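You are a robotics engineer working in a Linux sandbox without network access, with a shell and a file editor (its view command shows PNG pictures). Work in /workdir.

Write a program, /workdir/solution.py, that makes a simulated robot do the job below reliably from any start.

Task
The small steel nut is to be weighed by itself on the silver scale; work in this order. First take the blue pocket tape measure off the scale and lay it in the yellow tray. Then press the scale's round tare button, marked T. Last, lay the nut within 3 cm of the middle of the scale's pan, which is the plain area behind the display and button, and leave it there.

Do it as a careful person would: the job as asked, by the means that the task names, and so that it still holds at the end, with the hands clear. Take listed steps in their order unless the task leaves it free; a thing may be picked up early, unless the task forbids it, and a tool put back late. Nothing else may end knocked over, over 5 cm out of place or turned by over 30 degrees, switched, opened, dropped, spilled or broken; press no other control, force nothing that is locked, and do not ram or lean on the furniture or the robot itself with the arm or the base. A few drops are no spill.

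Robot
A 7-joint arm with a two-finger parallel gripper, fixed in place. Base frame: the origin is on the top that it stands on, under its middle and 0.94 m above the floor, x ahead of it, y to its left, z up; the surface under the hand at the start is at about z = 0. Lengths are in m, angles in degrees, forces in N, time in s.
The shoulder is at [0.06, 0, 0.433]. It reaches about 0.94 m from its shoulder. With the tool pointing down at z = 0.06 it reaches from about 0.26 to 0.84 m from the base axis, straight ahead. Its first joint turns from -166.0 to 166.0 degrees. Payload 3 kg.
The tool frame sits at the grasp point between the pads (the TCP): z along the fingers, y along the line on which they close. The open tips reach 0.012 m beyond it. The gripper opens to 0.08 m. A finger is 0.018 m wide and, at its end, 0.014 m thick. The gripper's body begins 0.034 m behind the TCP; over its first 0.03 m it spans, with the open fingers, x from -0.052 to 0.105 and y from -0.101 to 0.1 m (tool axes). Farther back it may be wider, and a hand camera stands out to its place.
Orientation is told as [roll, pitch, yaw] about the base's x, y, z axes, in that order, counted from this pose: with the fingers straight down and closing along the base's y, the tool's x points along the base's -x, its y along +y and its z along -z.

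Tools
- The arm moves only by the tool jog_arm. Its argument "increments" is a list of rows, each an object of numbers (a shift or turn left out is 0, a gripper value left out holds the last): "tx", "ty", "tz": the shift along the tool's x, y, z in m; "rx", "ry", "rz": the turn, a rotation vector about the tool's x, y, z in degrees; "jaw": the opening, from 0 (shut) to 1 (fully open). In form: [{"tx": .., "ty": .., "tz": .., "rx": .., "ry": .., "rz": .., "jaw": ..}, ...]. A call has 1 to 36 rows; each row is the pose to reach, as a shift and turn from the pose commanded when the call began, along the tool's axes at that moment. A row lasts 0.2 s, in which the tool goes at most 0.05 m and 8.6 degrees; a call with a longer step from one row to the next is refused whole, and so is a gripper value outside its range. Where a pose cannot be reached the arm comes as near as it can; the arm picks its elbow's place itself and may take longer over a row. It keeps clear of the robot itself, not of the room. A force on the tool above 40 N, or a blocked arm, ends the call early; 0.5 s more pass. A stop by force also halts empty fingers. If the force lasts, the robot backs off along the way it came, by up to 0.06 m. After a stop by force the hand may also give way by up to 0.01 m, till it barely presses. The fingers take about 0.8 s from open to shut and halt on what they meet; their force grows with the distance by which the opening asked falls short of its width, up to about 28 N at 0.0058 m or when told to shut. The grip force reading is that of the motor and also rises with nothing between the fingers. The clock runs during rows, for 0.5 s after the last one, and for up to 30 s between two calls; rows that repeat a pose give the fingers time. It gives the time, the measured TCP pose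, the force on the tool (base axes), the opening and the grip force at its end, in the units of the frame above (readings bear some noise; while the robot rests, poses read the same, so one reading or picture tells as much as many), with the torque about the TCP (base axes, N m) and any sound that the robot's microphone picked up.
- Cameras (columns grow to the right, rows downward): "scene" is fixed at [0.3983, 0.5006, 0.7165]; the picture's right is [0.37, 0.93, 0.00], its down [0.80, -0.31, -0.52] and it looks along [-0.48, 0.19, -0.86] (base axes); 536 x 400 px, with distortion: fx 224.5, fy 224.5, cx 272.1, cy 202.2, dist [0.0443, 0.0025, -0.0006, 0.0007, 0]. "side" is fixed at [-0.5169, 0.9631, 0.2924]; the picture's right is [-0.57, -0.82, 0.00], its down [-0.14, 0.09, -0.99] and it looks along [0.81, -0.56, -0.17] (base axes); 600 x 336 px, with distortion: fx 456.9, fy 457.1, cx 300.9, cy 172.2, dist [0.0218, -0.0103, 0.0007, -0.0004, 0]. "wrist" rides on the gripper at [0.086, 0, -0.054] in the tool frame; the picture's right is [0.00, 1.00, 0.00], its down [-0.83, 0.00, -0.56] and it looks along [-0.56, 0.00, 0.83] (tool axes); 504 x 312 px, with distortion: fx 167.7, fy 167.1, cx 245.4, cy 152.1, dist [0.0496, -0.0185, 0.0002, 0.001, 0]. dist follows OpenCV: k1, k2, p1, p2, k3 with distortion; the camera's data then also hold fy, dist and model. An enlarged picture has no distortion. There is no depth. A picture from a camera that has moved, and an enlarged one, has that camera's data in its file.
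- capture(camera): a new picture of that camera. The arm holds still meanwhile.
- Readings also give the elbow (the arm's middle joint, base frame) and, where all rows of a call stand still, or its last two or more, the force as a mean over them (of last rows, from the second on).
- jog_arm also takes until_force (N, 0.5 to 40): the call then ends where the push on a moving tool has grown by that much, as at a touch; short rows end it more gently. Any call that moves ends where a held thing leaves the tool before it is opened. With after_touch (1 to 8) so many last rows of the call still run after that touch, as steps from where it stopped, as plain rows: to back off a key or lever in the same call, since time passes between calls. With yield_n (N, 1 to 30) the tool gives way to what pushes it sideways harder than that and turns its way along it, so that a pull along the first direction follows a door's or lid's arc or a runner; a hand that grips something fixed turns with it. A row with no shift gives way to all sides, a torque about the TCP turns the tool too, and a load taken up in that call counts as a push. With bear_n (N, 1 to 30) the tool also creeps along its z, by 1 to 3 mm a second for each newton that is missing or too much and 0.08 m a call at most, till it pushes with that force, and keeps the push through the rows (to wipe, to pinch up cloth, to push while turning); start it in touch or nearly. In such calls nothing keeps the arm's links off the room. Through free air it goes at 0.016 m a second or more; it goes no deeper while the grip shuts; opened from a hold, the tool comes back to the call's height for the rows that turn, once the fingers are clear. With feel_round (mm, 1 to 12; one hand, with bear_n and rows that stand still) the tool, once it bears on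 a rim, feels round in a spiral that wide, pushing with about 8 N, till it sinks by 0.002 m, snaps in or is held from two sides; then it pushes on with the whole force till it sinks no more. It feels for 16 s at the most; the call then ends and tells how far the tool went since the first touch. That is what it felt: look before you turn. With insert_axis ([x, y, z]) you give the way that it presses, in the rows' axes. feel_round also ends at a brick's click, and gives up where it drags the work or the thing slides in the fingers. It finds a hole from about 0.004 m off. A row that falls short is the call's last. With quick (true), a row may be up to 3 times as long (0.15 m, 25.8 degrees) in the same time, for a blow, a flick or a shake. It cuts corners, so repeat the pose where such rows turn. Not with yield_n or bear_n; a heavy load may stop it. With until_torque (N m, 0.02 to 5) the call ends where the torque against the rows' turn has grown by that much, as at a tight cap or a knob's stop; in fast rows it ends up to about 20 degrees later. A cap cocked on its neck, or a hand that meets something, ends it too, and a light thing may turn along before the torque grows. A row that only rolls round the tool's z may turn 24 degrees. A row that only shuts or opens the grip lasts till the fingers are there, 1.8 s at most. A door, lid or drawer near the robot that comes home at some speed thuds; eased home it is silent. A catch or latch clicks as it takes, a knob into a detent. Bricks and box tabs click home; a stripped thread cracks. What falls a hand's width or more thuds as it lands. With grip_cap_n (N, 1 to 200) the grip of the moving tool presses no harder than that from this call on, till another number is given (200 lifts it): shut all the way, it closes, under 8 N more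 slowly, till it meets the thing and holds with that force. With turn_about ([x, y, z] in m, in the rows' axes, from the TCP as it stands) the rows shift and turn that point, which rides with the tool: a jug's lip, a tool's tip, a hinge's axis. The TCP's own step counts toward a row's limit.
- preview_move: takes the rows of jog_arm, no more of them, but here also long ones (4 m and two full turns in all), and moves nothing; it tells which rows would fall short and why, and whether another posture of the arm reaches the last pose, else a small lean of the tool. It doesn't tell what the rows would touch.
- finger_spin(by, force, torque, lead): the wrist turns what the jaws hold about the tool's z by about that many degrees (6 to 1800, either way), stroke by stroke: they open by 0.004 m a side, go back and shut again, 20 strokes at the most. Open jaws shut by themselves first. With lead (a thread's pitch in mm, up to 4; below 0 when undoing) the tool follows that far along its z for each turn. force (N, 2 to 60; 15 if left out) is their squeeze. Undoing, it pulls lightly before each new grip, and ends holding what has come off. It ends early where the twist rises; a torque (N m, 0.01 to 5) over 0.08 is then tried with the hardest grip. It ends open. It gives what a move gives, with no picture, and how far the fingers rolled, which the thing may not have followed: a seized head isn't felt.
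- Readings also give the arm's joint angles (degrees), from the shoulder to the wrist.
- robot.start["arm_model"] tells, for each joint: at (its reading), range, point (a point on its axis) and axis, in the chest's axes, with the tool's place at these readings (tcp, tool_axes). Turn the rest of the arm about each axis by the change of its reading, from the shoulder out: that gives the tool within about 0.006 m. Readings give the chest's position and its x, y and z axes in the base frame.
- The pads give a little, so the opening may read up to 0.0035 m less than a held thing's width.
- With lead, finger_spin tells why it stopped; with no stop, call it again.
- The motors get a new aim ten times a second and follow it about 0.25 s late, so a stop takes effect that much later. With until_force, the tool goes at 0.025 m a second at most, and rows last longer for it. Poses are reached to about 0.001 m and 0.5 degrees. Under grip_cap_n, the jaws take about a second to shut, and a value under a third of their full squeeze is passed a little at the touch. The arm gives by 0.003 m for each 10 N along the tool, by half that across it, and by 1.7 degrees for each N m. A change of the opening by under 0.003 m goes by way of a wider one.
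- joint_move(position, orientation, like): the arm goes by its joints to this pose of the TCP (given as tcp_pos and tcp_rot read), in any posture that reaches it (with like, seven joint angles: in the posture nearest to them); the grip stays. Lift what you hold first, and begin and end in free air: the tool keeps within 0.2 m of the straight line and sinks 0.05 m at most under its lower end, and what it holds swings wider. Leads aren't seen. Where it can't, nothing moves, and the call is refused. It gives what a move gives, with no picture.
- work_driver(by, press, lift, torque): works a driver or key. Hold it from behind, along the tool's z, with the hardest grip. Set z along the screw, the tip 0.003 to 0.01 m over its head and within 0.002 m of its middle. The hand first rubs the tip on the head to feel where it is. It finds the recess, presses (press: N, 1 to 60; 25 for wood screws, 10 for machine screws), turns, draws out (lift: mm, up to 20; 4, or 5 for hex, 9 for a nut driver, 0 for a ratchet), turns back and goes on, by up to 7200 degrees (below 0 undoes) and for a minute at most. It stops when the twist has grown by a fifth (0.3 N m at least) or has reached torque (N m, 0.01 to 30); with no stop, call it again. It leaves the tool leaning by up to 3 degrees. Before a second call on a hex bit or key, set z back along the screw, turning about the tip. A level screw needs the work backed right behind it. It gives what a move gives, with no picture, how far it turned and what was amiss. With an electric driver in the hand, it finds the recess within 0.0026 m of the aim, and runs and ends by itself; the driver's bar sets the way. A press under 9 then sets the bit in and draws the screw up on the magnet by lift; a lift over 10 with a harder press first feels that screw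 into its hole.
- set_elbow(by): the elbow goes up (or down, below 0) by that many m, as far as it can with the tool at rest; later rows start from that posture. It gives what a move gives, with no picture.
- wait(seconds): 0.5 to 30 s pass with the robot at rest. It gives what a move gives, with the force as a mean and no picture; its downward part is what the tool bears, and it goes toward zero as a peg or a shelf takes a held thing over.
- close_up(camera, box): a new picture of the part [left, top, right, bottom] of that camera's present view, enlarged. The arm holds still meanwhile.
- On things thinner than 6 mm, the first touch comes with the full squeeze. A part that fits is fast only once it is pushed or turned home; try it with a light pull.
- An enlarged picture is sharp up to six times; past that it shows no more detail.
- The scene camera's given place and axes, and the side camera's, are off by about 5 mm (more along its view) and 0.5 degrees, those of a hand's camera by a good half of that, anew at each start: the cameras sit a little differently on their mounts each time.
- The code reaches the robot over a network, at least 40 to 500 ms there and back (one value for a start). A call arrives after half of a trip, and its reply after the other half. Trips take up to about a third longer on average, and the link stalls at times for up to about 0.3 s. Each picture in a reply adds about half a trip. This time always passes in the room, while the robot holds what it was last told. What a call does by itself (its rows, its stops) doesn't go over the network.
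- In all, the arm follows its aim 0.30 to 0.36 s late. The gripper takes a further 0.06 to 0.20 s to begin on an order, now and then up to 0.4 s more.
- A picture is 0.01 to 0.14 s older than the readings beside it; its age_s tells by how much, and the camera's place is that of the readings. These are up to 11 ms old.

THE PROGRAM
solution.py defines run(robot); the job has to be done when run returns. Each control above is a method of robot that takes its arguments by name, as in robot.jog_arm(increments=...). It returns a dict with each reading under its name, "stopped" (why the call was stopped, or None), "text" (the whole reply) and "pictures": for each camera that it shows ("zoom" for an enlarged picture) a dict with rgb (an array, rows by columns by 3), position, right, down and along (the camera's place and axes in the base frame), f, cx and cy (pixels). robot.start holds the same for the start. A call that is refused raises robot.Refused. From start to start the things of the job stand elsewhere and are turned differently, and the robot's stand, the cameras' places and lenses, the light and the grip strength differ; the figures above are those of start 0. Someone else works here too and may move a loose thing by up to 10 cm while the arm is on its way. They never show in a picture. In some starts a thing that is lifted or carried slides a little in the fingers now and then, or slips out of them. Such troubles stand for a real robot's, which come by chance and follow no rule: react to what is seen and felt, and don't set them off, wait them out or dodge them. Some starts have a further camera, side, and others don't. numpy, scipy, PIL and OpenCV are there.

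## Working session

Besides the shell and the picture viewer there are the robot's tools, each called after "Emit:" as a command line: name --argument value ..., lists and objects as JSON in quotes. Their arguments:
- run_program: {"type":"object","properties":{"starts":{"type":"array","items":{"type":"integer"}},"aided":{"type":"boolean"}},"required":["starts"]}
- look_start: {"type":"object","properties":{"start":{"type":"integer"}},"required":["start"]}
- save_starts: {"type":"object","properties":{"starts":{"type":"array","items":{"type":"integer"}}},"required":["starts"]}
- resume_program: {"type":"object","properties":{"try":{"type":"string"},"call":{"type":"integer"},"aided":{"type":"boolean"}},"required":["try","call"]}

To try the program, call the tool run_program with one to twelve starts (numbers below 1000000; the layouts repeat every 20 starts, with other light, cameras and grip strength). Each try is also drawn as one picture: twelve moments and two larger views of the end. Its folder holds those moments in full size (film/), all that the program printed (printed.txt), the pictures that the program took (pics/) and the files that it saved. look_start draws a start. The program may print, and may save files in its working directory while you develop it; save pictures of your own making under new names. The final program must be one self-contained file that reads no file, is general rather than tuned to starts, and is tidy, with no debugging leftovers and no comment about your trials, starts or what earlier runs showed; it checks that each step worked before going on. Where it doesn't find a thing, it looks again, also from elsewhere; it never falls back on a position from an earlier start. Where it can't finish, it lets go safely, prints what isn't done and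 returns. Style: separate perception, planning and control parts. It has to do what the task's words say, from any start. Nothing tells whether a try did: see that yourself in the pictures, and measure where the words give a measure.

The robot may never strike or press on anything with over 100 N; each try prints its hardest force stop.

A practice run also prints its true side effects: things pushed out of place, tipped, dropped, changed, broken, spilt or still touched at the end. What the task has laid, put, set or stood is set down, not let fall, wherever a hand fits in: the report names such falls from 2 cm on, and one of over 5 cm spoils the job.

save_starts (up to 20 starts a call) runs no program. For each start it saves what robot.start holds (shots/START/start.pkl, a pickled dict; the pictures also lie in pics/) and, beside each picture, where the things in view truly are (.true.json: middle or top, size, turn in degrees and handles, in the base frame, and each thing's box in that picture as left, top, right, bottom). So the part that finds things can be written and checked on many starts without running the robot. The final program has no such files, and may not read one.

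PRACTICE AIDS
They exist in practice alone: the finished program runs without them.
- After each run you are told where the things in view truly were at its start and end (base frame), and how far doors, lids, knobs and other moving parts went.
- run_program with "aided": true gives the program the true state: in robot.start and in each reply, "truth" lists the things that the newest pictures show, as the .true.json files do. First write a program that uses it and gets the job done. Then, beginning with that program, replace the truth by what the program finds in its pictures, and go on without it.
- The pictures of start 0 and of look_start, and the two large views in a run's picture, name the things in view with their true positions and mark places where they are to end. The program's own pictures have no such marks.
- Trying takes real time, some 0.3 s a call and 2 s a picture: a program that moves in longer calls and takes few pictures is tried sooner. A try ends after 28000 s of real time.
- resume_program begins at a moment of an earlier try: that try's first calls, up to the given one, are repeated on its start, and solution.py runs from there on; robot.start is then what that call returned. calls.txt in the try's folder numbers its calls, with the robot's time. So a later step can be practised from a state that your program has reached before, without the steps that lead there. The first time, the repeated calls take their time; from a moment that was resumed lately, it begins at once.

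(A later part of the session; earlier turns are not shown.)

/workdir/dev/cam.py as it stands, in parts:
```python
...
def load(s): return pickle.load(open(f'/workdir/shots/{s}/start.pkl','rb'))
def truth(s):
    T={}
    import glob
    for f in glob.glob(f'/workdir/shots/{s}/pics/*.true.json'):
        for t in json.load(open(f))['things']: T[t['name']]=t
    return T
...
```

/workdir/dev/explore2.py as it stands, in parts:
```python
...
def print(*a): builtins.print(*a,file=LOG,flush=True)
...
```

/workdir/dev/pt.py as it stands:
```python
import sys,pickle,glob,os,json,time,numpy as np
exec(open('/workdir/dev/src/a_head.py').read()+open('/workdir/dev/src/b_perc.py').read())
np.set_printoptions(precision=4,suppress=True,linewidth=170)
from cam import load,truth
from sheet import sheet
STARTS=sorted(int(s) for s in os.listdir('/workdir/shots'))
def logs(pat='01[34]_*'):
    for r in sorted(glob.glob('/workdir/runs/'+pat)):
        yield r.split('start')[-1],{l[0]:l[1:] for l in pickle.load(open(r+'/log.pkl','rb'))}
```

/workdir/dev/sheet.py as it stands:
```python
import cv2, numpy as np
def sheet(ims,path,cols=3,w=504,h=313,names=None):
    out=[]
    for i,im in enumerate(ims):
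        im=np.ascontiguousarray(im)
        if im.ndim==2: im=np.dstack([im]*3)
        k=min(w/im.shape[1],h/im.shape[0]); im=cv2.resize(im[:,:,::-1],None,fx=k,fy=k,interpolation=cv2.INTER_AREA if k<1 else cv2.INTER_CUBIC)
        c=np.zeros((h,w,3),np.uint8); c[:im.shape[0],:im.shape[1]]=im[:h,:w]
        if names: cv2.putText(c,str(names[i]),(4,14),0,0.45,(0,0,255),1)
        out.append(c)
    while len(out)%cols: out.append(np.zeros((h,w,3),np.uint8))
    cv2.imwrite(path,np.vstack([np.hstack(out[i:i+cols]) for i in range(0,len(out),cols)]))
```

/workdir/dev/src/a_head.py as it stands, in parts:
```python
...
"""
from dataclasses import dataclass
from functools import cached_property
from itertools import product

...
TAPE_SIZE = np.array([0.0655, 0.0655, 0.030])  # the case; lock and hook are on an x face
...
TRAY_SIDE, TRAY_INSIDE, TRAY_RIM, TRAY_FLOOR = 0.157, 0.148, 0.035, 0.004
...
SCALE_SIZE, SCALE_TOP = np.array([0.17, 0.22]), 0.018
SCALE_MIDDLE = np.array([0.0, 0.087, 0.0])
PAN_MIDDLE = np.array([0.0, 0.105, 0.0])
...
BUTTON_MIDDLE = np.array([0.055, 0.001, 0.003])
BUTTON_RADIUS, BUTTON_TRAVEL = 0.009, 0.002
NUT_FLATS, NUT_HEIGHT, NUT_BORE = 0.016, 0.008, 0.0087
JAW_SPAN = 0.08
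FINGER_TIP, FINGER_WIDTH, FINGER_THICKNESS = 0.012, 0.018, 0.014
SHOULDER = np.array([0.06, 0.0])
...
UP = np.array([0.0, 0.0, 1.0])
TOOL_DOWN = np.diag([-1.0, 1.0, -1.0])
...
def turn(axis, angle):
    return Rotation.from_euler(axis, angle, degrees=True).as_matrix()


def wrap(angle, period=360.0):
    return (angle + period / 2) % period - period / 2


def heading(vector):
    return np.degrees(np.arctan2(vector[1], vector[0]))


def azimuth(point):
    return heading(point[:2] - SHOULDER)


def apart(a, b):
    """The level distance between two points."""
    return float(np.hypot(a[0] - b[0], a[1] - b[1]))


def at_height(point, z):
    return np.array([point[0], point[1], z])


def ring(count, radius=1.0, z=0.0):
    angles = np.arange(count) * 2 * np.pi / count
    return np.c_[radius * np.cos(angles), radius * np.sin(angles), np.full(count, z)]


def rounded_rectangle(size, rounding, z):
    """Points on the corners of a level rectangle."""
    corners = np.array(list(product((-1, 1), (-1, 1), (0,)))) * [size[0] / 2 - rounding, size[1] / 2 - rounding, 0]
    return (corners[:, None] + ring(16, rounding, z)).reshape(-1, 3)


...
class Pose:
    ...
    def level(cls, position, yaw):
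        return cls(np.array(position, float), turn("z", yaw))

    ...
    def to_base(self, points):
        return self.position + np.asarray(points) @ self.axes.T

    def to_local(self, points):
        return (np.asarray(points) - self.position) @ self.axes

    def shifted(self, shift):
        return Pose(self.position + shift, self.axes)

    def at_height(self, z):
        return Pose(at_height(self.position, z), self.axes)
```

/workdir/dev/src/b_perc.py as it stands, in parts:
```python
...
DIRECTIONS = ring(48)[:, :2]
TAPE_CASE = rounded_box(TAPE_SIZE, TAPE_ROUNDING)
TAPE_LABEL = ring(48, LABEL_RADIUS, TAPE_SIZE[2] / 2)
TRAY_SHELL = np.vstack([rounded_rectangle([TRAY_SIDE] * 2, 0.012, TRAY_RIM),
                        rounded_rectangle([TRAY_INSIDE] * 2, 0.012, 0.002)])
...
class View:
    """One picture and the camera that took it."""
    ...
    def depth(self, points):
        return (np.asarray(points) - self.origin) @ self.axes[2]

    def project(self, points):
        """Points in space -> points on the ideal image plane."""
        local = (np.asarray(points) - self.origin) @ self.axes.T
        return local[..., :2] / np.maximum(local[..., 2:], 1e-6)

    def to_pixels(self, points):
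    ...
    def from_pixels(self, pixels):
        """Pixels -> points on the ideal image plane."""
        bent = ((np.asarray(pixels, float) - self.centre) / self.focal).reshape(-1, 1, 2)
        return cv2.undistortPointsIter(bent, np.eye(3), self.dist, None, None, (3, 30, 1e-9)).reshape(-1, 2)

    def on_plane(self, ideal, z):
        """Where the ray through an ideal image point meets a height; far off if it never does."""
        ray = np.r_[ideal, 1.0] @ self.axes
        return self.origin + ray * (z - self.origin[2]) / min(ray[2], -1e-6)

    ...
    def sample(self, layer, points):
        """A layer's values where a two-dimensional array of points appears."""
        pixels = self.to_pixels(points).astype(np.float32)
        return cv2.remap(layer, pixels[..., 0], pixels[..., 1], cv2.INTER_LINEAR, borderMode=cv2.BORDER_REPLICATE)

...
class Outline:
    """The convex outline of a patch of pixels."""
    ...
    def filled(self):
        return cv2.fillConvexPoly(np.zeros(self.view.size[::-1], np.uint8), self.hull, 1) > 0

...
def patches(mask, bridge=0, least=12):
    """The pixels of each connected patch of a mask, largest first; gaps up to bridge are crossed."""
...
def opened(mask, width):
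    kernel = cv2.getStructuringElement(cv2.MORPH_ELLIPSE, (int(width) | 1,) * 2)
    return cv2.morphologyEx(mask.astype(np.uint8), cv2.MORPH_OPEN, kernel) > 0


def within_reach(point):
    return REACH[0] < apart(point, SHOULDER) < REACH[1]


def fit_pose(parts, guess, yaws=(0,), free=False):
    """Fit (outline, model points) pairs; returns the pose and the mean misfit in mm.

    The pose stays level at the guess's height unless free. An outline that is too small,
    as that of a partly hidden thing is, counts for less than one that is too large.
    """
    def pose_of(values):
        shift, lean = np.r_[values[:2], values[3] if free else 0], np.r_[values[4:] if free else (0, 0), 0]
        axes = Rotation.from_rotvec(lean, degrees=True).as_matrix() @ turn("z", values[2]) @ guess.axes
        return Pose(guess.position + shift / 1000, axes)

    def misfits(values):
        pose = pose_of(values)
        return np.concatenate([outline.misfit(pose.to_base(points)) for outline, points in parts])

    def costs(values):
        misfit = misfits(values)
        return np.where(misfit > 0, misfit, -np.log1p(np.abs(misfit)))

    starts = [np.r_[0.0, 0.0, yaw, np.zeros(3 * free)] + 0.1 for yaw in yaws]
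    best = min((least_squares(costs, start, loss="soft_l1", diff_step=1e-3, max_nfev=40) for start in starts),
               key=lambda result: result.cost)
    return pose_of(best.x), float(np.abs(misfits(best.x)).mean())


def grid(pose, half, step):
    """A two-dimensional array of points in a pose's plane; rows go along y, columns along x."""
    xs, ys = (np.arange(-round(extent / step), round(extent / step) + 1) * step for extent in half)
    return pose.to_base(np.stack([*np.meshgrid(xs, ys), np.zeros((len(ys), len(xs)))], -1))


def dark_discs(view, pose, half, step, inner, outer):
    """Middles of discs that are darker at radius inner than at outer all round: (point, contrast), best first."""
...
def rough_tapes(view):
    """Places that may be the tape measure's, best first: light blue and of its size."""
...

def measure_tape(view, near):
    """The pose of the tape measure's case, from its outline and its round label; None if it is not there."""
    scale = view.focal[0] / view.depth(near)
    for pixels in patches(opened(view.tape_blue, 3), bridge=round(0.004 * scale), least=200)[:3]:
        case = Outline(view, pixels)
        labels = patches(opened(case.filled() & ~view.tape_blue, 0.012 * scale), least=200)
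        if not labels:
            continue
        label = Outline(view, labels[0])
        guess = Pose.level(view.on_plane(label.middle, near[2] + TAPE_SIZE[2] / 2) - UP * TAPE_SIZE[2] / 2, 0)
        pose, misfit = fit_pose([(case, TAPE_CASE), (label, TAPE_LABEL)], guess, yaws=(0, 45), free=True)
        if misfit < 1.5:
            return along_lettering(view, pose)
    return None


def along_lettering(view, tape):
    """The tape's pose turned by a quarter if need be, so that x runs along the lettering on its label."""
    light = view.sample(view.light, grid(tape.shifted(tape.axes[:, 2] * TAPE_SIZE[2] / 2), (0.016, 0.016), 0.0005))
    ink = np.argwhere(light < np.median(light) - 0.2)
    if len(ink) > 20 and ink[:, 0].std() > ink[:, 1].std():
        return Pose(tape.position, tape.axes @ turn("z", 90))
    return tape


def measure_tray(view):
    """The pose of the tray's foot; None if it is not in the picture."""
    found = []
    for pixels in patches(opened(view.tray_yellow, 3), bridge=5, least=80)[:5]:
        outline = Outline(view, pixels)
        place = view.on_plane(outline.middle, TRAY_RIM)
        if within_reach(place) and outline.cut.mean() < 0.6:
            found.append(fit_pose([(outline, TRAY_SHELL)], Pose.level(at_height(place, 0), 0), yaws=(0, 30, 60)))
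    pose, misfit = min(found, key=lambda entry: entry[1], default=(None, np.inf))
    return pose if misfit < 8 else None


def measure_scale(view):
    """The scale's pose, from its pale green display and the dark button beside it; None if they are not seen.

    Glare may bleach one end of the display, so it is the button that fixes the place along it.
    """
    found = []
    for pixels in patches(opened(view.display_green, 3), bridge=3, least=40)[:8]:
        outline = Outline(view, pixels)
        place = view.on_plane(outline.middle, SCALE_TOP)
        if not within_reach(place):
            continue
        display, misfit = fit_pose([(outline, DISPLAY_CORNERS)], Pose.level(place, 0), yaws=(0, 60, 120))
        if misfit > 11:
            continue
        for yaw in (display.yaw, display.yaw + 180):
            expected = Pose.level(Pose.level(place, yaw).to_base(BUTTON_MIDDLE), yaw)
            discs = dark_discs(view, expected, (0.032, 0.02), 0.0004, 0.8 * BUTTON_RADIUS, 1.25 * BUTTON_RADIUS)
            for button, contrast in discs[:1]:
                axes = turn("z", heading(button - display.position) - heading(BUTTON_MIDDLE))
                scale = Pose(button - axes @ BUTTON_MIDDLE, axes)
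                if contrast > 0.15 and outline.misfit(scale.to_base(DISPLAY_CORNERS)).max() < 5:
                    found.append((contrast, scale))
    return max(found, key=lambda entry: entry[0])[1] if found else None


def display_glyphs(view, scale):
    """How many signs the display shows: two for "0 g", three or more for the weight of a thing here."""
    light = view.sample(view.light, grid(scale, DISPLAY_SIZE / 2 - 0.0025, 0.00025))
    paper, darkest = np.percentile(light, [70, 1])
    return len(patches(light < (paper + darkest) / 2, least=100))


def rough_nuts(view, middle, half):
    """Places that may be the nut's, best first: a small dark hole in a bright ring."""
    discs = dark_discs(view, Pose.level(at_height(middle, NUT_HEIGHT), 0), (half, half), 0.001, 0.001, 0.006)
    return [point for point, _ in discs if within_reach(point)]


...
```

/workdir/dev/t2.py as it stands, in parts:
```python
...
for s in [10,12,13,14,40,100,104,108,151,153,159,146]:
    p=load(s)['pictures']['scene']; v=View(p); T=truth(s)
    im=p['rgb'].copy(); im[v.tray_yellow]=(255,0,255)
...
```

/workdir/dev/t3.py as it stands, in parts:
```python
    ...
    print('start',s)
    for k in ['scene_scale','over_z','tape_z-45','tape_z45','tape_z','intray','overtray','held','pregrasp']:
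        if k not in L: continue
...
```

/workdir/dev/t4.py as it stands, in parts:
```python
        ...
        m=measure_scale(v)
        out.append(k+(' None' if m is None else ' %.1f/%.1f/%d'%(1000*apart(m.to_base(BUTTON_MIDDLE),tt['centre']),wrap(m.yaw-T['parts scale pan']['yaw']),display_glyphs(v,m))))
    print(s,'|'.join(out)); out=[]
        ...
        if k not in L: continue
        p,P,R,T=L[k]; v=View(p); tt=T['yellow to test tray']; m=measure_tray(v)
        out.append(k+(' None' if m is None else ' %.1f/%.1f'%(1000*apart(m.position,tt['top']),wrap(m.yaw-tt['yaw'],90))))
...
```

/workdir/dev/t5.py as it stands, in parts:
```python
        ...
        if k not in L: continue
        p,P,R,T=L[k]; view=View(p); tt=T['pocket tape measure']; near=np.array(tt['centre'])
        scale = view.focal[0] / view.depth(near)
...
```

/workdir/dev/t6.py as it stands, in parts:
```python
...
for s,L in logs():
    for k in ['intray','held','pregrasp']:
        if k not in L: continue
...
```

```bash
cd /workdir/dev/src && python - <<'E'
s=open('b_perc.py').read()
a=s.index("def measure_tape"); b=s.index("def along_lettering")
s=s[:a]+'''def measure_tape(view, near):
    """The pose of the tape measure's case, from its outline and its round label; None if it is not there.

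    The label may cut the far corners off the rest of the blue, so ever wider gaps are bridged.
    """
    scale = view.focal[0] / view.depth(near)
    blue = opened(view.tape_blue, 0.001 * scale)
    found = []
    for bridge in (0.003, 0.015, 0.035):
        for pixels in patches(blue, round(bridge * scale), least=200)[:2]:
            case = Outline(view, pixels)
            for label in patches(opened(case.filled() & ~view.tape_blue, 0.012 * scale), least=200)[:1]:
                label = Outline(view, label)
                top = view.on_plane(label.middle, near[2] + TAPE_SIZE[2] / 2)
                guess = Pose.level(top - UP * TAPE_SIZE[2] / 2, 0)
                found.append(fit_pose([(case, TAPE_CASE), (label, TAPE_LABEL)], guess, yaws=(0, 45), free=True))
        pose, misfit = min(found, key=lambda entry: entry[1], default=(None, np.inf))
        if misfit < 0.7:
            break
    return along_lettering(view, pose) if misfit < 1.5 else None


'''+s[b:]
a=s.index("def measure_tray"); b=s.index("def measure_scale")
s=s[:a]+'''def measure_tray(view):
    """The pose of the tray's foot; None unless a good part of it is in the picture."""
    for pixels in patches(opened(view.tray_yellow, 3), bridge=5, least=80)[:5]:
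        outline = Outline(view, pixels)
        place = view.on_plane(outline.middle, TRAY_RIM)
        rim = np.float32([view.on_plane(ideal, TRAY_RIM)[:2] for ideal in view.from_pixels(outline.hull)])
        if within_reach(place) and cv2.contourArea(rim) > 0.4 * TRAY_SIDE ** 2:
            pose, _ = fit_pose([(outline, TRAY_SHELL)], Pose.level(at_height(place, 0), 0), yaws=(0, 30, 60))
            misfit = outline.misfit(pose.to_base(TRAY_SHELL))
            if misfit.max() < 10 and np.mean((np.abs(misfit) < 4) & ~outline.cut) > 0.4:
                return pose
    return None


'''+s[b:]
a=s.index("def rough_nuts")
s=s[:a]+'''def rough_nuts(view, around):
    """Places that may be the nut's, best first: a small dark hole in a bright ring."""
    discs = dark_discs(view, Pose.level(at_height(around, NUT_HEIGHT), 0), (0.35, 0.35), 0.001, 0.001, 0.006)
    return [point - UP * NUT_HEIGHT / 2 for point, _ in discs if within_reach(point)]


def hexagon_turn(view, top):
    """The yaw of a corner of the hexagon round a point, and how clearly (0 to 1) its edges tell it."""
    points = grid(Pose.level(top, 0), (NUT_FLATS, NUT_FLATS), 0.0002)
    down, right = np.gradient(cv2.GaussianBlur(view.sample(view.light, points), (0, 0), 1.0))
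    slope, offset = right + 1j * down, (points - top)[..., :2] @ [1, 1j]
    facing_out = np.abs(np.cos(np.angle(slope) - np.angle(offset))) > 0.7
    weight = np.abs(slope) ** 2 * facing_out * (np.abs(offset) > 0.47 * NUT_FLATS) * (np.abs(offset) < 0.75 * NUT_FLATS)
    sixfold = (weight * np.exp(6j * np.angle(slope))).sum() / (weight.sum() + 1e-12)
    return np.degrees(np.angle(sixfold)) / 6 + 30, abs(sixfold)


def measure_nut(view, near):
    """The pose of the nut's middle, x toward a corner, if it lies near that point and at its height; else None."""
    top = Pose.level(near + UP * NUT_HEIGHT / 2, 0)
    for hole, contrast in dark_discs(view, top, (0.03, 0.03), 0.0002, 0.42 * NUT_BORE, 0.6 * NUT_BORE)[:1]:
        yaw, clarity = hexagon_turn(view, hole)
        if contrast > 0.3 and clarity > 0.12:
            return Pose.level(at_height(hole, near[2]), yaw)
    return None

'''
open('b_perc.py','w').write(s)
E
cd .. && cat > t8.py <<'E'
from pt import *
for s,L in logs():
    out=[]
    for k in ['over','overtray','intray']:
        if k not in L: continue
        p,P,R,T=L[k]; v=View(p); tt=T['yellow to test tray']; m=measure_tray(v)
        out.append(k+(' None' if m is None else ' %.1f/%.1f'%(1000*apart(m.position,tt['top']),wrap(m.yaw-tt['yaw'],90))))
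    p,P,R,T=L['intray']; tt=T['pocket tape measure']; m=measure_tape(View(p),np.array(tt['centre']))
    out.append('tape'+(' None' if m is None else str((Pose.level(tt['centre'],tt['yaw']).to_local(m.position)*1000).round(1))))
    for k in ['over','nut','nut_z','end','end_z']:
        if k not in L: continue
        p,P,R,T=L[k]; v=View(p); tt=T['nut']; m=measure_nut(v,np.array(tt['centre']))
        out.append(k+(' None' if m is None else ' %.1f/%.0f e%.2f'%(1000*apart(m.position,tt['centre']),wrap(m.yaw-tt['yaw'],60),hexagon_turn(v,m.position+UP*.004)[1])))
    print(s,'|'.join(out))
n=0
for s in STARTS:
    v=View(load(s)['pictures']['scene']); m=measure_tray(v); T=truth(s)
    t=T.get('yellow to test tray')
    if m is None or t is None or apart(m.position,t['top'])>0.02: print(s,m and m.position,t)
# held tape
for s,L in logs():
  for k in ['overtray','held','pregrasp']:
    if k not in L: continue
    p,P,R,T=L[k]; v=View(p); tt=T['pocket tape measure']
    px=patches(opened(v.tape_blue,5),3,least=1500)
    if not px: print(s,k,None); continue
    o=Outline(v,px[0]); o.cut=o.cut|(DIRECTIONS[:,1]>0.01)
    g=Pose.level(P-UP*.003,tt['yaw'])
    def f(x): 
        m=o.misfit(g.shifted(np.array([x[0],x[1],x[2]])/1000).to_base(TAPE_CASE)); return m
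    r=least_squares(f,[.1,.1,.1],loss='soft_l1',diff_step=1e-3)
    est=g.position+r.x/1000
    print(s,k,'est',(R.T@(est-P)*1000).round(1),'true',(R.T@(np.array(tt['centre'])-P)*1000).round(1),tt['tilt'],np.abs(f(r.x)).mean().round(2))
E
python t8.py
```

```text
9 over None|overtray 3.3/0.5|intray 1.4/-0.0|tape[-8.4 -0.  -7.7]|over None|nut 0.7/4 e0.33|nut_z 1.4/2 e0.43|end 1.7/3 e0.31|end_z 2.0/3 e0.38
12 over None|overtray 8.7/0.6|intray 6.2/0.4|tape[-3.7  0.5 -3.3]|over None|nut 2.9/5 e0.35|nut_z 2.3/1 e0.41|end 4.3/1 e0.21|end_z 3.7/3 e0.33
15 over None|overtray 4.6/-0.5|intray 5.1/-0.2|tape None|over 4.4/-30 e0.30|nut 2.9/7 e0.13|nut_z 2.5/0 e0.49|end 3.8/1 e0.33|end_z 3.1/3 e0.36
17 over None|overtray 1.4/-0.4|intray 2.3/-0.5|tape[-6.8  1.5 -5.6]|over None|nut 0.2/7 e0.26|nut_z 0.6/0 e0.42|end 0.6/3 e0.33|end_z 0.4/3 e0.34
19 over None|overtray 2.8/0.5|intray 2.9/0.5|tape[-6.9  2.6 -3.8]|over None|nut 1.5/5 e0.30|nut_z 1.6/0 e0.41|end 1.5/1 e0.27|end_z 1.7/4 e0.35
2 over None|overtray 1.5/-0.3|intray 3.5/0.2|tape[-6.6  4.3 -9.4]|over None|nut 3.7/3 e0.30|nut_z 3.0/1 e0.38|end 3.1/4 e0.24|end_z 3.0/3 e0.33
5 over None|overtray 2.7/0.3|intray 4.2/-0.6|tape[-12.7  -0.5  -3.6]|over None|nut 2.3/7 e0.23|nut_z 3.1/1 e0.41|end 2.8/2 e0.29|end_z 2.6/3 e0.31
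6 over None|overtray 2.4/0.1|intray 2.5/0.0|tape[-6.9  2.9 -8.2]|over 4.6/-28 e0.24|nut 3.6/3 e0.31|nut_z 2.7/1 e0.42|end 2.6/2 e0.29|end_z 2.0/3 e0.38
8 over None|overtray 7.1/-0.1|intray 6.2/-0.8|tape[-3.2  1.3 -3.1]|over None|nut 4.7/1 e0.22|nut_z None|end 2.7/1 e0.28|end_z 2.3/4 e0.33
153 None {'name': 'yellow to test tray', 'top': [0.014, 0.354, 0.002], 'size': [0.148, 0.148], 'yaw': 0.0}
9 overtray est [-6.7  1.4  6.4] true [0.1 0.8 2.1] 0 0.24
9 held est [-5.9  1.   6.1] true [-0.9  0.5  2.5] 0 0.27
9 pregrasp est [-5.8 -1.   7.8] true [-0.2 -0.5  1.3] 0 1.09
12 overtray est [-1.7  0.2  2.4] true [0.  0.8 2.7] 1 0.25
15 overtray None
17 overtray est [-6.6 -0.4  2.7] true [-0.8  0.8  1. ] 0 0.4
19 overtray est [-2.9 -1.5  4. ] true [2.2 1.4 2.7] 0 0.24
2 overtray est [-5.7 -3.3  7.6] true [-0.1  1.1  1.6] 0 0.3
5 overtray None
6 overtray est [-6.2 -2.3  8. ] true [-1.3  0.6  3.4] 1 0.2
8 overtray est [-1.3 -1.2  3.7] true [-0.5  0.6  3.2] 0 0.25
```

```bash
cd /workdir/dev/src && python - <<'E'
s=open('b_perc.py').read()
a=s.index("def fit_pose"); b=s.index("def grid")
s=s[:a]+'''def fit_pose(parts, guess, yaws=(0,), freedoms=3):
    """Fit (outline, model points) pairs; returns the pose and the mean misfit in mm.

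    The freedoms are, in this order: x, y, yaw, z and two leans. An outline that is too small,
    as that of a partly hidden thing is, counts for less than one that is too large.
    """
    def pose_of(values):
        x, y, yaw, z, *lean = np.r_[values, np.zeros(6 - freedoms)]
        axes = Rotation.from_rotvec([*lean, 0], degrees=True).as_matrix() @ turn("z", yaw) @ guess.axes
        return Pose(guess.position + np.array([x, y, z]) / 1000, axes)

    def misfits(values):
        pose = pose_of(values)
        return np.concatenate([outline.misfit(pose.to_base(points)) for outline, points in parts])

    def costs(values):
        misfit = misfits(values)
        return np.where(misfit > 0, misfit, -np.log1p(np.abs(misfit)))

    starts = [np.r_[0.0, 0.0, yaw, np.zeros(freedoms - 3)] + 1.0 for yaw in yaws]
    best = min((least_squares(costs, start, loss="soft_l1", max_nfev=50) for start in starts),
               key=lambda result: result.cost)
    return pose_of(best.x), float(np.abs(misfits(best.x)).mean())


'''+s[b:]
s=s.replace("yaws=(0, 45), free=True)","yaws=(0, 45), freedoms=6)")
a=s.index("def measure_tray")
s=s[:a]+'''def measure_held_tape(view, expected):
    """The tape's pose between the fingers, from the near half of its outline; None if that is not seen."""
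    for pixels in patches(opened(view.tape_blue, 7), bridge=3, least=1500)[:1]:
        case = Outline(view, pixels)
        case.cut |= DIRECTIONS[:, 1] > 0.01
        pose, misfit = fit_pose([(case, TAPE_CASE)], expected, freedoms=4)
        if misfit < 1.5:
            return pose
    return None


'''+s[a:]
open('b_perc.py','w').write(s)
E
cat > c_plan.py <<'E'

# -------------------------------------------------------------------- planning

WRIST_MIDDLE, WRIST_PLAY = 45.0, 150.0  # the hand's yaw, counted from its azimuth, stays within middle ± play
EASY_REACH = 0.77  # up to here the hand can point straight down
LEANS = (0, 8, 16, 24)  # leaning the fingers outward reaches farther
TRAVEL_HEIGHT, LOOKOUT_HEIGHT = 0.125, 0.36
TAPE_RELEASE_GAP, NUT_GAP = 0.076, 0.034


def hand(position, yaw, lean=0.0):
    """A pose with the fingers down; they and the hand camera look along the yaw, and lean that way."""
    return Pose(np.array(position, float), turn("z", yaw) @ turn("y", -lean) @ TOOL_DOWN)


def wrist_turn(pose):
    """How far from the middle of its range the wrist is turned in this pose."""
    return wrap(pose.yaw + 180 - azimuth(pose.position) - WRIST_MIDDLE)


def hand_yaw(pose):
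    """The hand's yaw, counted so that going from one yaw to another stays within the wrist's range."""
    return azimuth(pose.position) + WRIST_MIDDLE + wrist_turn(pose)


def outward(point):
    return turn("z", azimuth(point))[:, 0]


def at_radius(point, low, high):
    """The point moved toward or away from the shoulder, if need be, to a distance within these bounds."""
    radius = apart(point, SHOULDER)
    return point + outward(point) * (np.clip(radius, low, high) - radius)


def straight_path(start, end, step, turn_step=8.0):
    """Hand poses from after start up to end, at most step and turn_step apart."""
    yaws = np.array([hand_yaw(start), hand_yaw(end)])
    leans = np.array([Rotation.from_matrix(turn("z", -yaw) @ pose.axes @ TOOL_DOWN).as_rotvec(degrees=True)
                      for yaw, pose in zip(yaws, (start, end))])
    swing = np.hypot(yaws[1] - yaws[0], np.linalg.norm(leans[1] - leans[0]))
    count = int(np.ceil(max(np.linalg.norm(end.position - start.position) / step, swing / turn_step, 1)))
    path = []
    for share in np.arange(1, count + 1) / count:
        mix = np.array([1 - share, share])
        lean = Rotation.from_rotvec(mix @ leans, degrees=True).as_matrix()
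        path.append(Pose(mix @ [start.position, end.position], turn("z", mix @ yaws) @ lean @ TOOL_DOWN))
    return path


def path_through(start, waypoints, step, turn_step=8.0):
    legs = zip([start, *waypoints], waypoints)
    return [pose for a, b in legs for pose in straight_path(a, b, step, turn_step)]


def route(start, end, height=TRAVEL_HEIGHT):
    """Waypoints for the empty hand: up, across and down; straight there if it is a small correction."""
    if apart(start.position, end.position) < 0.03 and abs(hand_yaw(start) - hand_yaw(end)) < 10:
        return [end]
    height = max(height, start.position[2], end.position[2])
    return [start.at_height(height), end.at_height(height), end]


def lookout(place, swing=0.0, gaze=0.0):
    """A high pose near the robot from which the hand camera overlooks a place."""
    stand = at_radius(at_height(place, LOOKOUT_HEIGHT) - 0.2 * outward(place), 0.36, 0.5)
    stand[:2] = SHOULDER + turn("z", swing)[:2, :2] @ (stand[:2] - SHOULDER)
    return hand(stand, azimuth(stand) + gaze)


@dataclass
class Block:
    """Something that stands on the bench: a level box."""
    pose: Pose
    half: np.ndarray
    top: float

    def beside(self, points):
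        """The level distance of points from the block, below zero over it."""
        excess = np.abs(self.pose.to_local(points)[..., :2]) - self.half
        return np.linalg.norm(np.maximum(excess, 0), axis=-1) + np.minimum(excess.max(-1), 0)

    def clearance(self, points):
        return float(np.maximum(self.beside(points), 3 * (points[:, 2] - self.top)).min())


def scale_block(scale):
    return Block(Pose(scale.to_base(SCALE_MIDDLE), scale.axes), SCALE_SIZE / 2, SCALE_TOP)


def tray_floor(tray):
    return Block(tray, np.full(2, TRAY_INSIDE / 2), TRAY_FLOOR)


def tray_walls(tray):
    sides = [Pose.level(tray.position, tray.yaw + quarter) for quarter in (0, 90, 180, 270)]
    half = np.array([(TRAY_SIDE - TRAY_INSIDE) / 4, TRAY_SIDE / 2])
    return [Block(side.shifted(side.axes[:, 0] * (TRAY_SIDE + TRAY_INSIDE) / 4), half, TRAY_RIM) for side in sides]


def tape_block(tape):
    return Block(Pose.level(tape.position, tape.yaw), TAPE_SIZE[:2] / 2 + [0.008, 0], tape.to_base(TAPE_CASE)[:, 2].max())


def finger_points(gap):
    """Points on both fingers, which thicken toward the hand, in the tool frame."""
    points = []
    for z, x, side, share in product((FINGER_TIP, 0.0, -0.015, -0.03), (-0.5, 0, 0.5), (-1, 1), (0, 0.33, 0.67, 1)):
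        thickness = FINGER_THICKNESS + 0.3 * (FINGER_TIP - z)
        points.append([x * FINGER_WIDTH, side * (gap / 2 + share * thickness), z])
    return np.array(points)


PALM_POINTS = np.array([*product(np.linspace(-0.052, 0.04, 5), np.linspace(-0.1, 0.1, 11), [-0.034]),
                        *product(np.linspace(0.05, 0.105, 5), np.linspace(-0.03, 0.03, 5), [-0.034])])


def hand_clearance(pose, gap, blocks, floor):
    """The hand's distance from blocks and from the floor it works on, which only the fingers may near."""
    palm, fingers = pose.to_base(PALM_POINTS), pose.to_base(finger_points(gap))
    return min([palm[:, 2].min() - floor]
               + [block.clearance(np.vstack([palm, fingers])) for block in blocks if block.top > floor + 0.005])


def on_tip(point, yaw, lean):
    """The hand's pose with the lowest part of its fingertips at a point."""
    pose = hand(point, yaw, lean)
    return pose.shifted(-pose.axes @ [np.sign(lean) * FINGER_WIDTH / 4, 0, FINGER_TIP])


def leans_for(point, yaw):
    """The leans worth trying: none nearby, and outward ones far from the shoulder."""
    if apart(point, SHOULDER) < EASY_REACH - 0.02:
        return [0]
    return [lean * np.sign(np.cos(np.radians(yaw - azimuth(point)))) for lean in LEANS]


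def ranked(options):
    """The poses of (pose, clearance, cost) options that the wrist allows, roomy and cheap ones first."""
    scored = [(cost + 1000 * max(0.0, 0.006 - room), pose) for pose, room, cost in options
              if room > -0.001 and abs(wrist_turn(pose)) < WRIST_PLAY]
    return [pose for _, pose in sorted(scored, key=lambda entry: entry[0])]


def tape_grasps(tape, floor, blocks):
    """Hand poses that take the tape measure, by its two plain sides if there is room for that."""
    options = []
    for quarter, shift, rise in product((0, 90, 180, 270), (0, -0.008, 0.008), (0.003, 0.01)):
        yaw = tape.yaw + quarter
        point = tape.position + turn("z", yaw) @ [shift, 0, rise]
        for lean in leans_for(point, yaw):
            pose = hand(point, yaw, lean)
            cost = (2 * (quarter % 180 > 0) + abs(wrap(yaw - azimuth(point))) / 180
                    + 50 * abs(shift) + 100 * rise + abs(lean) / 8)
            options.append((pose, hand_clearance(pose, JAW_SPAN, blocks, floor), cost))
    return ranked(options)


def nut_grasps(nut, floor, blocks):
    """Hand poses that take the nut by two flats, the fingertips on what it lies on."""
    options = []
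    for sixth, shift in product(range(0, 360, 60), (0, -0.004, 0.004)):
        yaw = nut.yaw + sixth
        point = at_height(nut.position, floor) + turn("z", yaw) @ [shift, 0, 0]
        for lean in leans_for(point, yaw):
            pose = on_tip(point, yaw, lean)
            cost = abs(wrap(yaw - azimuth(point))) / 90 + 250 * abs(shift) + abs(lean) / 8
            options.append((pose, hand_clearance(pose, NUT_GAP, blocks, floor), cost))
    return ranked(options)


def button_touches(scale):
    """Hand poses in which the shut fingertips just touch the tare button."""
    button, yaw = scale.to_base(BUTTON_MIDDLE), azimuth(scale.position)
    return [on_tip(button, yaw, lean) for lean in leans_for(button, yaw)]


@dataclass
class Hold:
    """A thing in the fingers: the hand's pose and the thing's at one moment, and its lowest point then."""
    hand: Pose
    thing: Pose
    bottom: float
    width: float

    def placing(self, foot, swing):
        """The hand's pose, turned by swing, that sets the thing's bottom down with its middle over foot."""
        spin = turn("z", swing)
        return Pose(foot + spin @ (self.hand.position - at_height(self.thing.position, self.bottom)), spin @ self.hand.axes)

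    def carried(self, pose):
        """The thing's pose when the hand is at this one."""
        return Pose(pose.to_base(self.hand.to_local(self.thing.position)), pose.axes @ self.hand.axes.T @ self.thing.axes)

    def height_for(self, bottom):
        """The hand's height when the thing's lowest point is at this one."""
        return self.hand.position[2] + bottom - self.bottom


def tape_placings(hold, tray, present):
    """Hand poses that set the held tape measure on the tray's floor, clear of the walls."""
    walls = tray_walls(tray)
    outline = rounded_rectangle(TAPE_SIZE[:2] + [0.016, 0], 0.005, 0.0)
    away = heading(outward(tray.position))
    shifts = [np.zeros(3)] + [turn("z", away + side)[:, 0] * far for far in (0.014, 0.026) for side in (0, -40, 40)]
    options = []
    for shift, swing in product(shifts, range(-180, 180, 20)):
        pose = hold.placing(at_height(tray.position, TRAY_FLOOR) + shift, present.yaw - hold.hand.yaw + swing)
        case = hold.carried(pose).to_base(outline)
        room = min(hand_clearance(pose, TAPE_RELEASE_GAP, walls, TRAY_FLOOR), *(wall.clearance(case) for wall in walls))
        if room > 0.004:
            options.append((pose, room, abs(hand_yaw(pose) - hand_yaw(present)) / 100 + 60 * np.linalg.norm(shift)))
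    return ranked(options)


def nut_placings(hold, scale):
    """Hand poses that set the held nut on the middle of the pan, or a little short of it if that is far off."""
    middle = scale.to_base(PAN_MIDDLE)
    swing = azimuth(middle) - hand_yaw(hold.hand)
    swings = (swing + 180, swing) if hold.hand.axes[2, 0] > 0.05 else (swing,)
    return [hold.placing(middle - outward(middle) * short, turned) for short in (0, 0.006, 0.012) for turned in swings]


def carry_route(start, end, height):
    """Waypoints at one height to above the end; any turning is over by half way."""
    halfway = Pose(at_height((start.position + end.position) / 2, height), end.axes)
    turning = [halfway] if abs(hand_yaw(start) - hand_yaw(end)) > 30 else []
    return [start.at_height(height), *turning, end.at_height(height)]


def highest_between(start, end, blocks):
    """The top of the highest block that the fingers pass on a straight way."""
    way = np.linspace(start, end, 30)
    return max([block.top for block in blocks if block.beside(way).min() < 0.04], default=0.0)

E
cat > d_ctrl.py <<'E'

# --------------------------------------------------------------------- control

# Joint angles that lead the forearm out from behind the robot's mast, ending with the hand ahead.
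ROUND_THE_MAST = [[48, -50, 65, 116, 39, 78, 78], [89, -54, 45, 119, 33, 108, 75], [102, -54, 29, 104, 33, 120, 38],
                  [108, -58, 7, 95, 29, 123, 6], [94, -56, -5, 97, 17, 107, -16], [78, -32, -3, 110, 9, 82, -16],
                  [60, -5, 0, 125, 0, 60, 10]]


class Mishap(Exception):
    """An attempt went wrong; another one may work."""


class GiveUp(Exception):
    """The job cannot be finished."""


class Arm:
    """Moves the hand through poses given in the base frame, and keeps its latest readings."""

    def __init__(self, robot):
        self.robot = robot
        self.note(robot.start)

    def note(self, reply):
        axes = Rotation.from_euler("xyz", reply["tcp_rot"], degrees=True).as_matrix() @ TOOL_DOWN
        self.pose = Pose(np.array(reply["tcp_pos"], float), axes)
        self.gap = reply["finger_gap"]
        self.joints = reply["joint angles"]
        self.lift_force = reply.get("mean force", reply["contact_force"])[2]
        self.stopped = reply["stopped"]

    def rows(self, path):
        rows, spin = [], np.zeros(3)
        for pose in path:
            short = Rotation.from_matrix(self.pose.axes.T @ pose.axes).as_rotvec(degrees=True)
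            long = short * (1 - 360 / max(np.linalg.norm(short), 1e-6))
            spin = min(short, long, key=lambda way: np.linalg.norm(way - spin))
            values = map(float, np.r_[self.pose.to_local(pose.position), spin])
            rows.append(dict(zip(("tx", "ty", "tz", "rx", "ry", "rz"), values)))
        return rows

    def can_pass(self, waypoints):
        """Whether the arm reaches all along this way, and a little beyond its end."""
        end = waypoints[-1]
        beyond = end.shifted(0.004 * (outward(end.position) - UP))
        rows = self.rows(path_through(self.pose, [*waypoints, beyond], step=0.2, turn_step=45))
        return "fall short" not in self.robot.preview_move(increments=rows)["text"]

    def follow(self, path, **guard):
        """Go along a path; returns False if the robot stopped on the way."""
        most = 34 if abs(hand_yaw(path[-1]) - hand_yaw(self.pose)) < 160 else 20
        for first in range(0, len(path), most):
            rows = self.rows(path[first:first + most])
            self.note(self.robot.jog_arm(increments=rows + rows[-1:] * 2, **guard))
            if self.stopped:
                return False
        return True

    def move(self, waypoints, step=0.04, tolerance=0.012):
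        """Go through free air, and make sure of having arrived."""
        if not self.follow(path_through(self.pose, waypoints, step)):
            raise Mishap(f"a move was {self.stopped}")
        if np.linalg.norm(self.pose.position - waypoints[-1].position) > tolerance:
            raise Mishap("the arm did not get where it was sent")

    def rise(self, height):
        if self.pose.position[2] < height - 0.002:
            self.follow(straight_path(self.pose, self.pose.at_height(height), 0.02))

    def lower(self, target, beyond, force):
        """Go down to a pose and up to beyond past it, slowly near it; returns whether something was touched."""
        near = target.shifted(0.006 * UP)
        path = straight_path(self.pose, near, 0.0025) + straight_path(near, target.shifted(-beyond * UP), 0.001)
        return not self.follow(path, until_force=force)

    def push_down(self, depth, force):
        """Go down by small steps till the push has grown by force; returns how far the thing gave way, else None."""
        self.note(self.robot.wait(seconds=1.0))
        idle, free_height = self.lift_force, self.pose.position[2]
        row = self.rows([self.pose.shifted(-0.0005 * UP)])
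        for _ in range(round(depth / 0.0005)):
            self.note(self.robot.jog_arm(increments=row * 4))
            push = self.lift_force - idle
            if push > force or self.stopped:
                return free_height - self.pose.position[2]
            if push < 0.5:
                free_height = self.pose.position[2]
        return None

    def set_gap(self, gap):
        self.note(self.robot.jog_arm(increments=[{"jaw": min(1.0, gap / JAW_SPAN)}]))

    def pose_at(self, joints):
        """The hand's pose at these joint angles."""
        model = self.robot.start["arm_model"]
        chain = Pose(np.zeros(3), np.eye(3))
        for point, axis, at, angle in zip(model["point"], model["axis"], model["at"], joints):
            spin = Rotation.from_rotvec(np.array(axis) * (angle - at), degrees=True).as_matrix()
            chain = Pose(chain.to_base(point - spin @ point), chain.axes @ spin)
        return Pose(chain.to_base(model["tcp"]) + self.robot.start["chest position"],
                    chain.axes @ np.transpose(model["tool_axes"]))

    def swing(self, pose, joints):
        """Go by the joints to a pose, in the posture nearest to these angles; returns whether that was possible."""
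        angles = Rotation.from_matrix(pose.axes @ TOOL_DOWN).as_euler("xyz", degrees=True)
        try:
            self.note(self.robot.joint_move(position=pose.position.tolist(), orientation=angles.tolist(),
                                            like=[float(angle) for angle in joints]))
        except self.robot.Refused:
            return False
        return not self.stopped

    def unfold(self, pose):
        """Go to a high pose with the elbow up and the wrist near its middle, from whatever posture."""
        facing = azimuth(pose.position)
        upright = [facing, 0, 0, 120, 0, 60, facing - hand_yaw(pose)]
        self.rise(pose.position[2])
        if self.swing(pose, upright):
            return
        leaning_back = self.joints[1] < -25
        for joints in ROUND_THE_MAST if leaning_back else ROUND_THE_MAST[-1:]:
            self.swing(self.pose_at(joints), joints)
        if not self.swing(pose, upright):
            raise GiveUp("the arm finds no way into a working posture")


class Cameras:
    """Takes pictures; those of the hand camera are corrected by the error of its mount."""

    def __init__(self, robot, arm):
        self.robot, self.arm = robot, arm
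        self.first_pose = arm.pose
        self.mount_error = np.zeros(3)

    def view_of(self, camera, reply):
        correction = self.arm.pose.axes @ self.mount_error if camera == "wrist" else 0.0
        return View(next(iter(reply["pictures"].values())), correction)

    def look(self, camera):
        return self.view_of(camera, self.robot.capture(camera=camera))

    def look_closely(self, camera, point, span):
        """An enlarged picture that shows at least span round a point."""
        whole = View(self.robot.start["pictures"][camera])
        if camera == "wrist":
            point = self.first_pose.to_base(self.arm.pose.to_local(point))
        share = max(span * whole.focal[1] / max(whole.depth(point), 0.01) / whole.size[1], 1 / 6)
        if share > 0.9:
            return self.look(camera)
        half = whole.size * share / 2
        middle = np.clip(whole.to_pixels(point), half, whole.size - half)
        box = [int(round(edge)) for edge in np.r_[middle - half, middle + half]]
        return self.view_of(camera, self.robot.close_up(camera=camera, box=box))

E
cat > e_job.py <<'E'

# --------------------------------------------------------------------- the job

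ATTEMPTS = 8
TAPE, TRAY, SCALE, NUT = "tape measure", "tray", "scale", "nut"
HOVER_HEIGHT = {TAPE: 0.122, TRAY: 0.16, SCALE: 0.125, NUT: 0.09}
CLOSE_UP_SPAN = {TAPE: 0.12, TRAY: 0.3, SCALE: 0.12, NUT: 0.06}


class Scout:
    """Finds things, moving the hand camera where needed, and remembers where it last saw them."""

    def __init__(self, robot, arm):
        self.arm = arm
        self.cameras = Cameras(robot, arm)
        self.seen = {}
        self.focus = arm.pose.position

    def blocks(self, *without):
        makers = {SCALE: lambda pose: [scale_block(pose)], TRAY: tray_walls, TAPE: lambda pose: [tape_block(pose)]}
        return [block for name, make in makers.items() if name in self.seen and name not in without
                for block in make(self.seen[name])]

    def floors(self):
        makers = {SCALE: scale_block, TRAY: tray_floor}
        return [make(self.seen[name]) for name, make in makers.items() if name in self.seen]

    def floor_under(self, point):
        return max([floor.top for floor in self.floors() if floor.beside(point) < 0], default=0.0)

    def place_of(self, name):
        """The point to look at for a thing seen before."""
        pose = self.seen[name]
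        return pose.to_base(BUTTON_MIDDLE * 0.6) if name == SCALE else pose.position

    def guesses(self, name, view):
        if name == NUT:
            return rough_nuts(view, self.focus)
        if name == TAPE:
            return rough_tapes(view)
        pose = measure_tray(view) if name == TRAY else measure_scale(view)
        return [pose.position] if pose else []

    def measure(self, name, camera, near):
        """Measure a thing in a close-up of a place, and remember it; None if it is not there."""
        view = self.cameras.look_closely(camera, near, CLOSE_UP_SPAN[name])
        if name == TAPE:
            pose = measure_tape(view, near)
        elif name == NUT:
            pose = self.grounded(view, measure_nut(view, near))
        else:
            pose = measure_tray(view) if name == TRAY else measure_scale(view)
        if pose:
            self.seen[name] = pose
        return pose

    def grounded(self, view, nut):
        """The nut's pose moved along the line of sight onto what it lies on."""
        if nut is None:
            return None
        sight = view.project(nut.position + UP * NUT_HEIGHT / 2)
        under = [floor.top for floor in self.floors()
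                 if floor.beside(view.on_plane(sight, floor.top + NUT_HEIGHT)) < -0.003]
        return Pose(view.on_plane(sight, max(under, default=0.0) + NUT_HEIGHT) - UP * NUT_HEIGHT / 2, nut.axes)

    def glance(self, camera="wrist"):
        """Note the scale and the tray if one picture shows them; returns that picture."""
        view = self.cameras.look(camera)
        for name, pose in ((SCALE, measure_scale(view)), (TRAY, measure_tray(view))):
            if pose and (camera == "wrist" or name not in self.seen
                         or apart(pose.position, self.seen[name].position) > 0.03):
                self.seen[name] = pose
        return view

    def spot(self, name, camera):
        """Look for a thing from where the arm is."""
        view = self.glance(camera)
        return any(self.measure(name, camera, place) for place in self.guesses(name, view)[:4])

    def search(self, name):
        """Look for a thing with both cameras, from one lookout after another."""
        if name in self.seen:
            self.focus = self.seen.pop(name).position
        for swing, gaze in ((0, 0), (25, 60), (25, 0), (0, -50), (-25, 0), (0, 130)):
            with suppress(Mishap):
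                self.arm.move(route(self.arm.pose, lookout(self.focus, swing, gaze)))
            if self.spot(name, "wrist") or self.spot(name, "scene"):
                return
        raise GiveUp(f"the {name} is nowhere to be seen")

    def hover(self, name, yaw):
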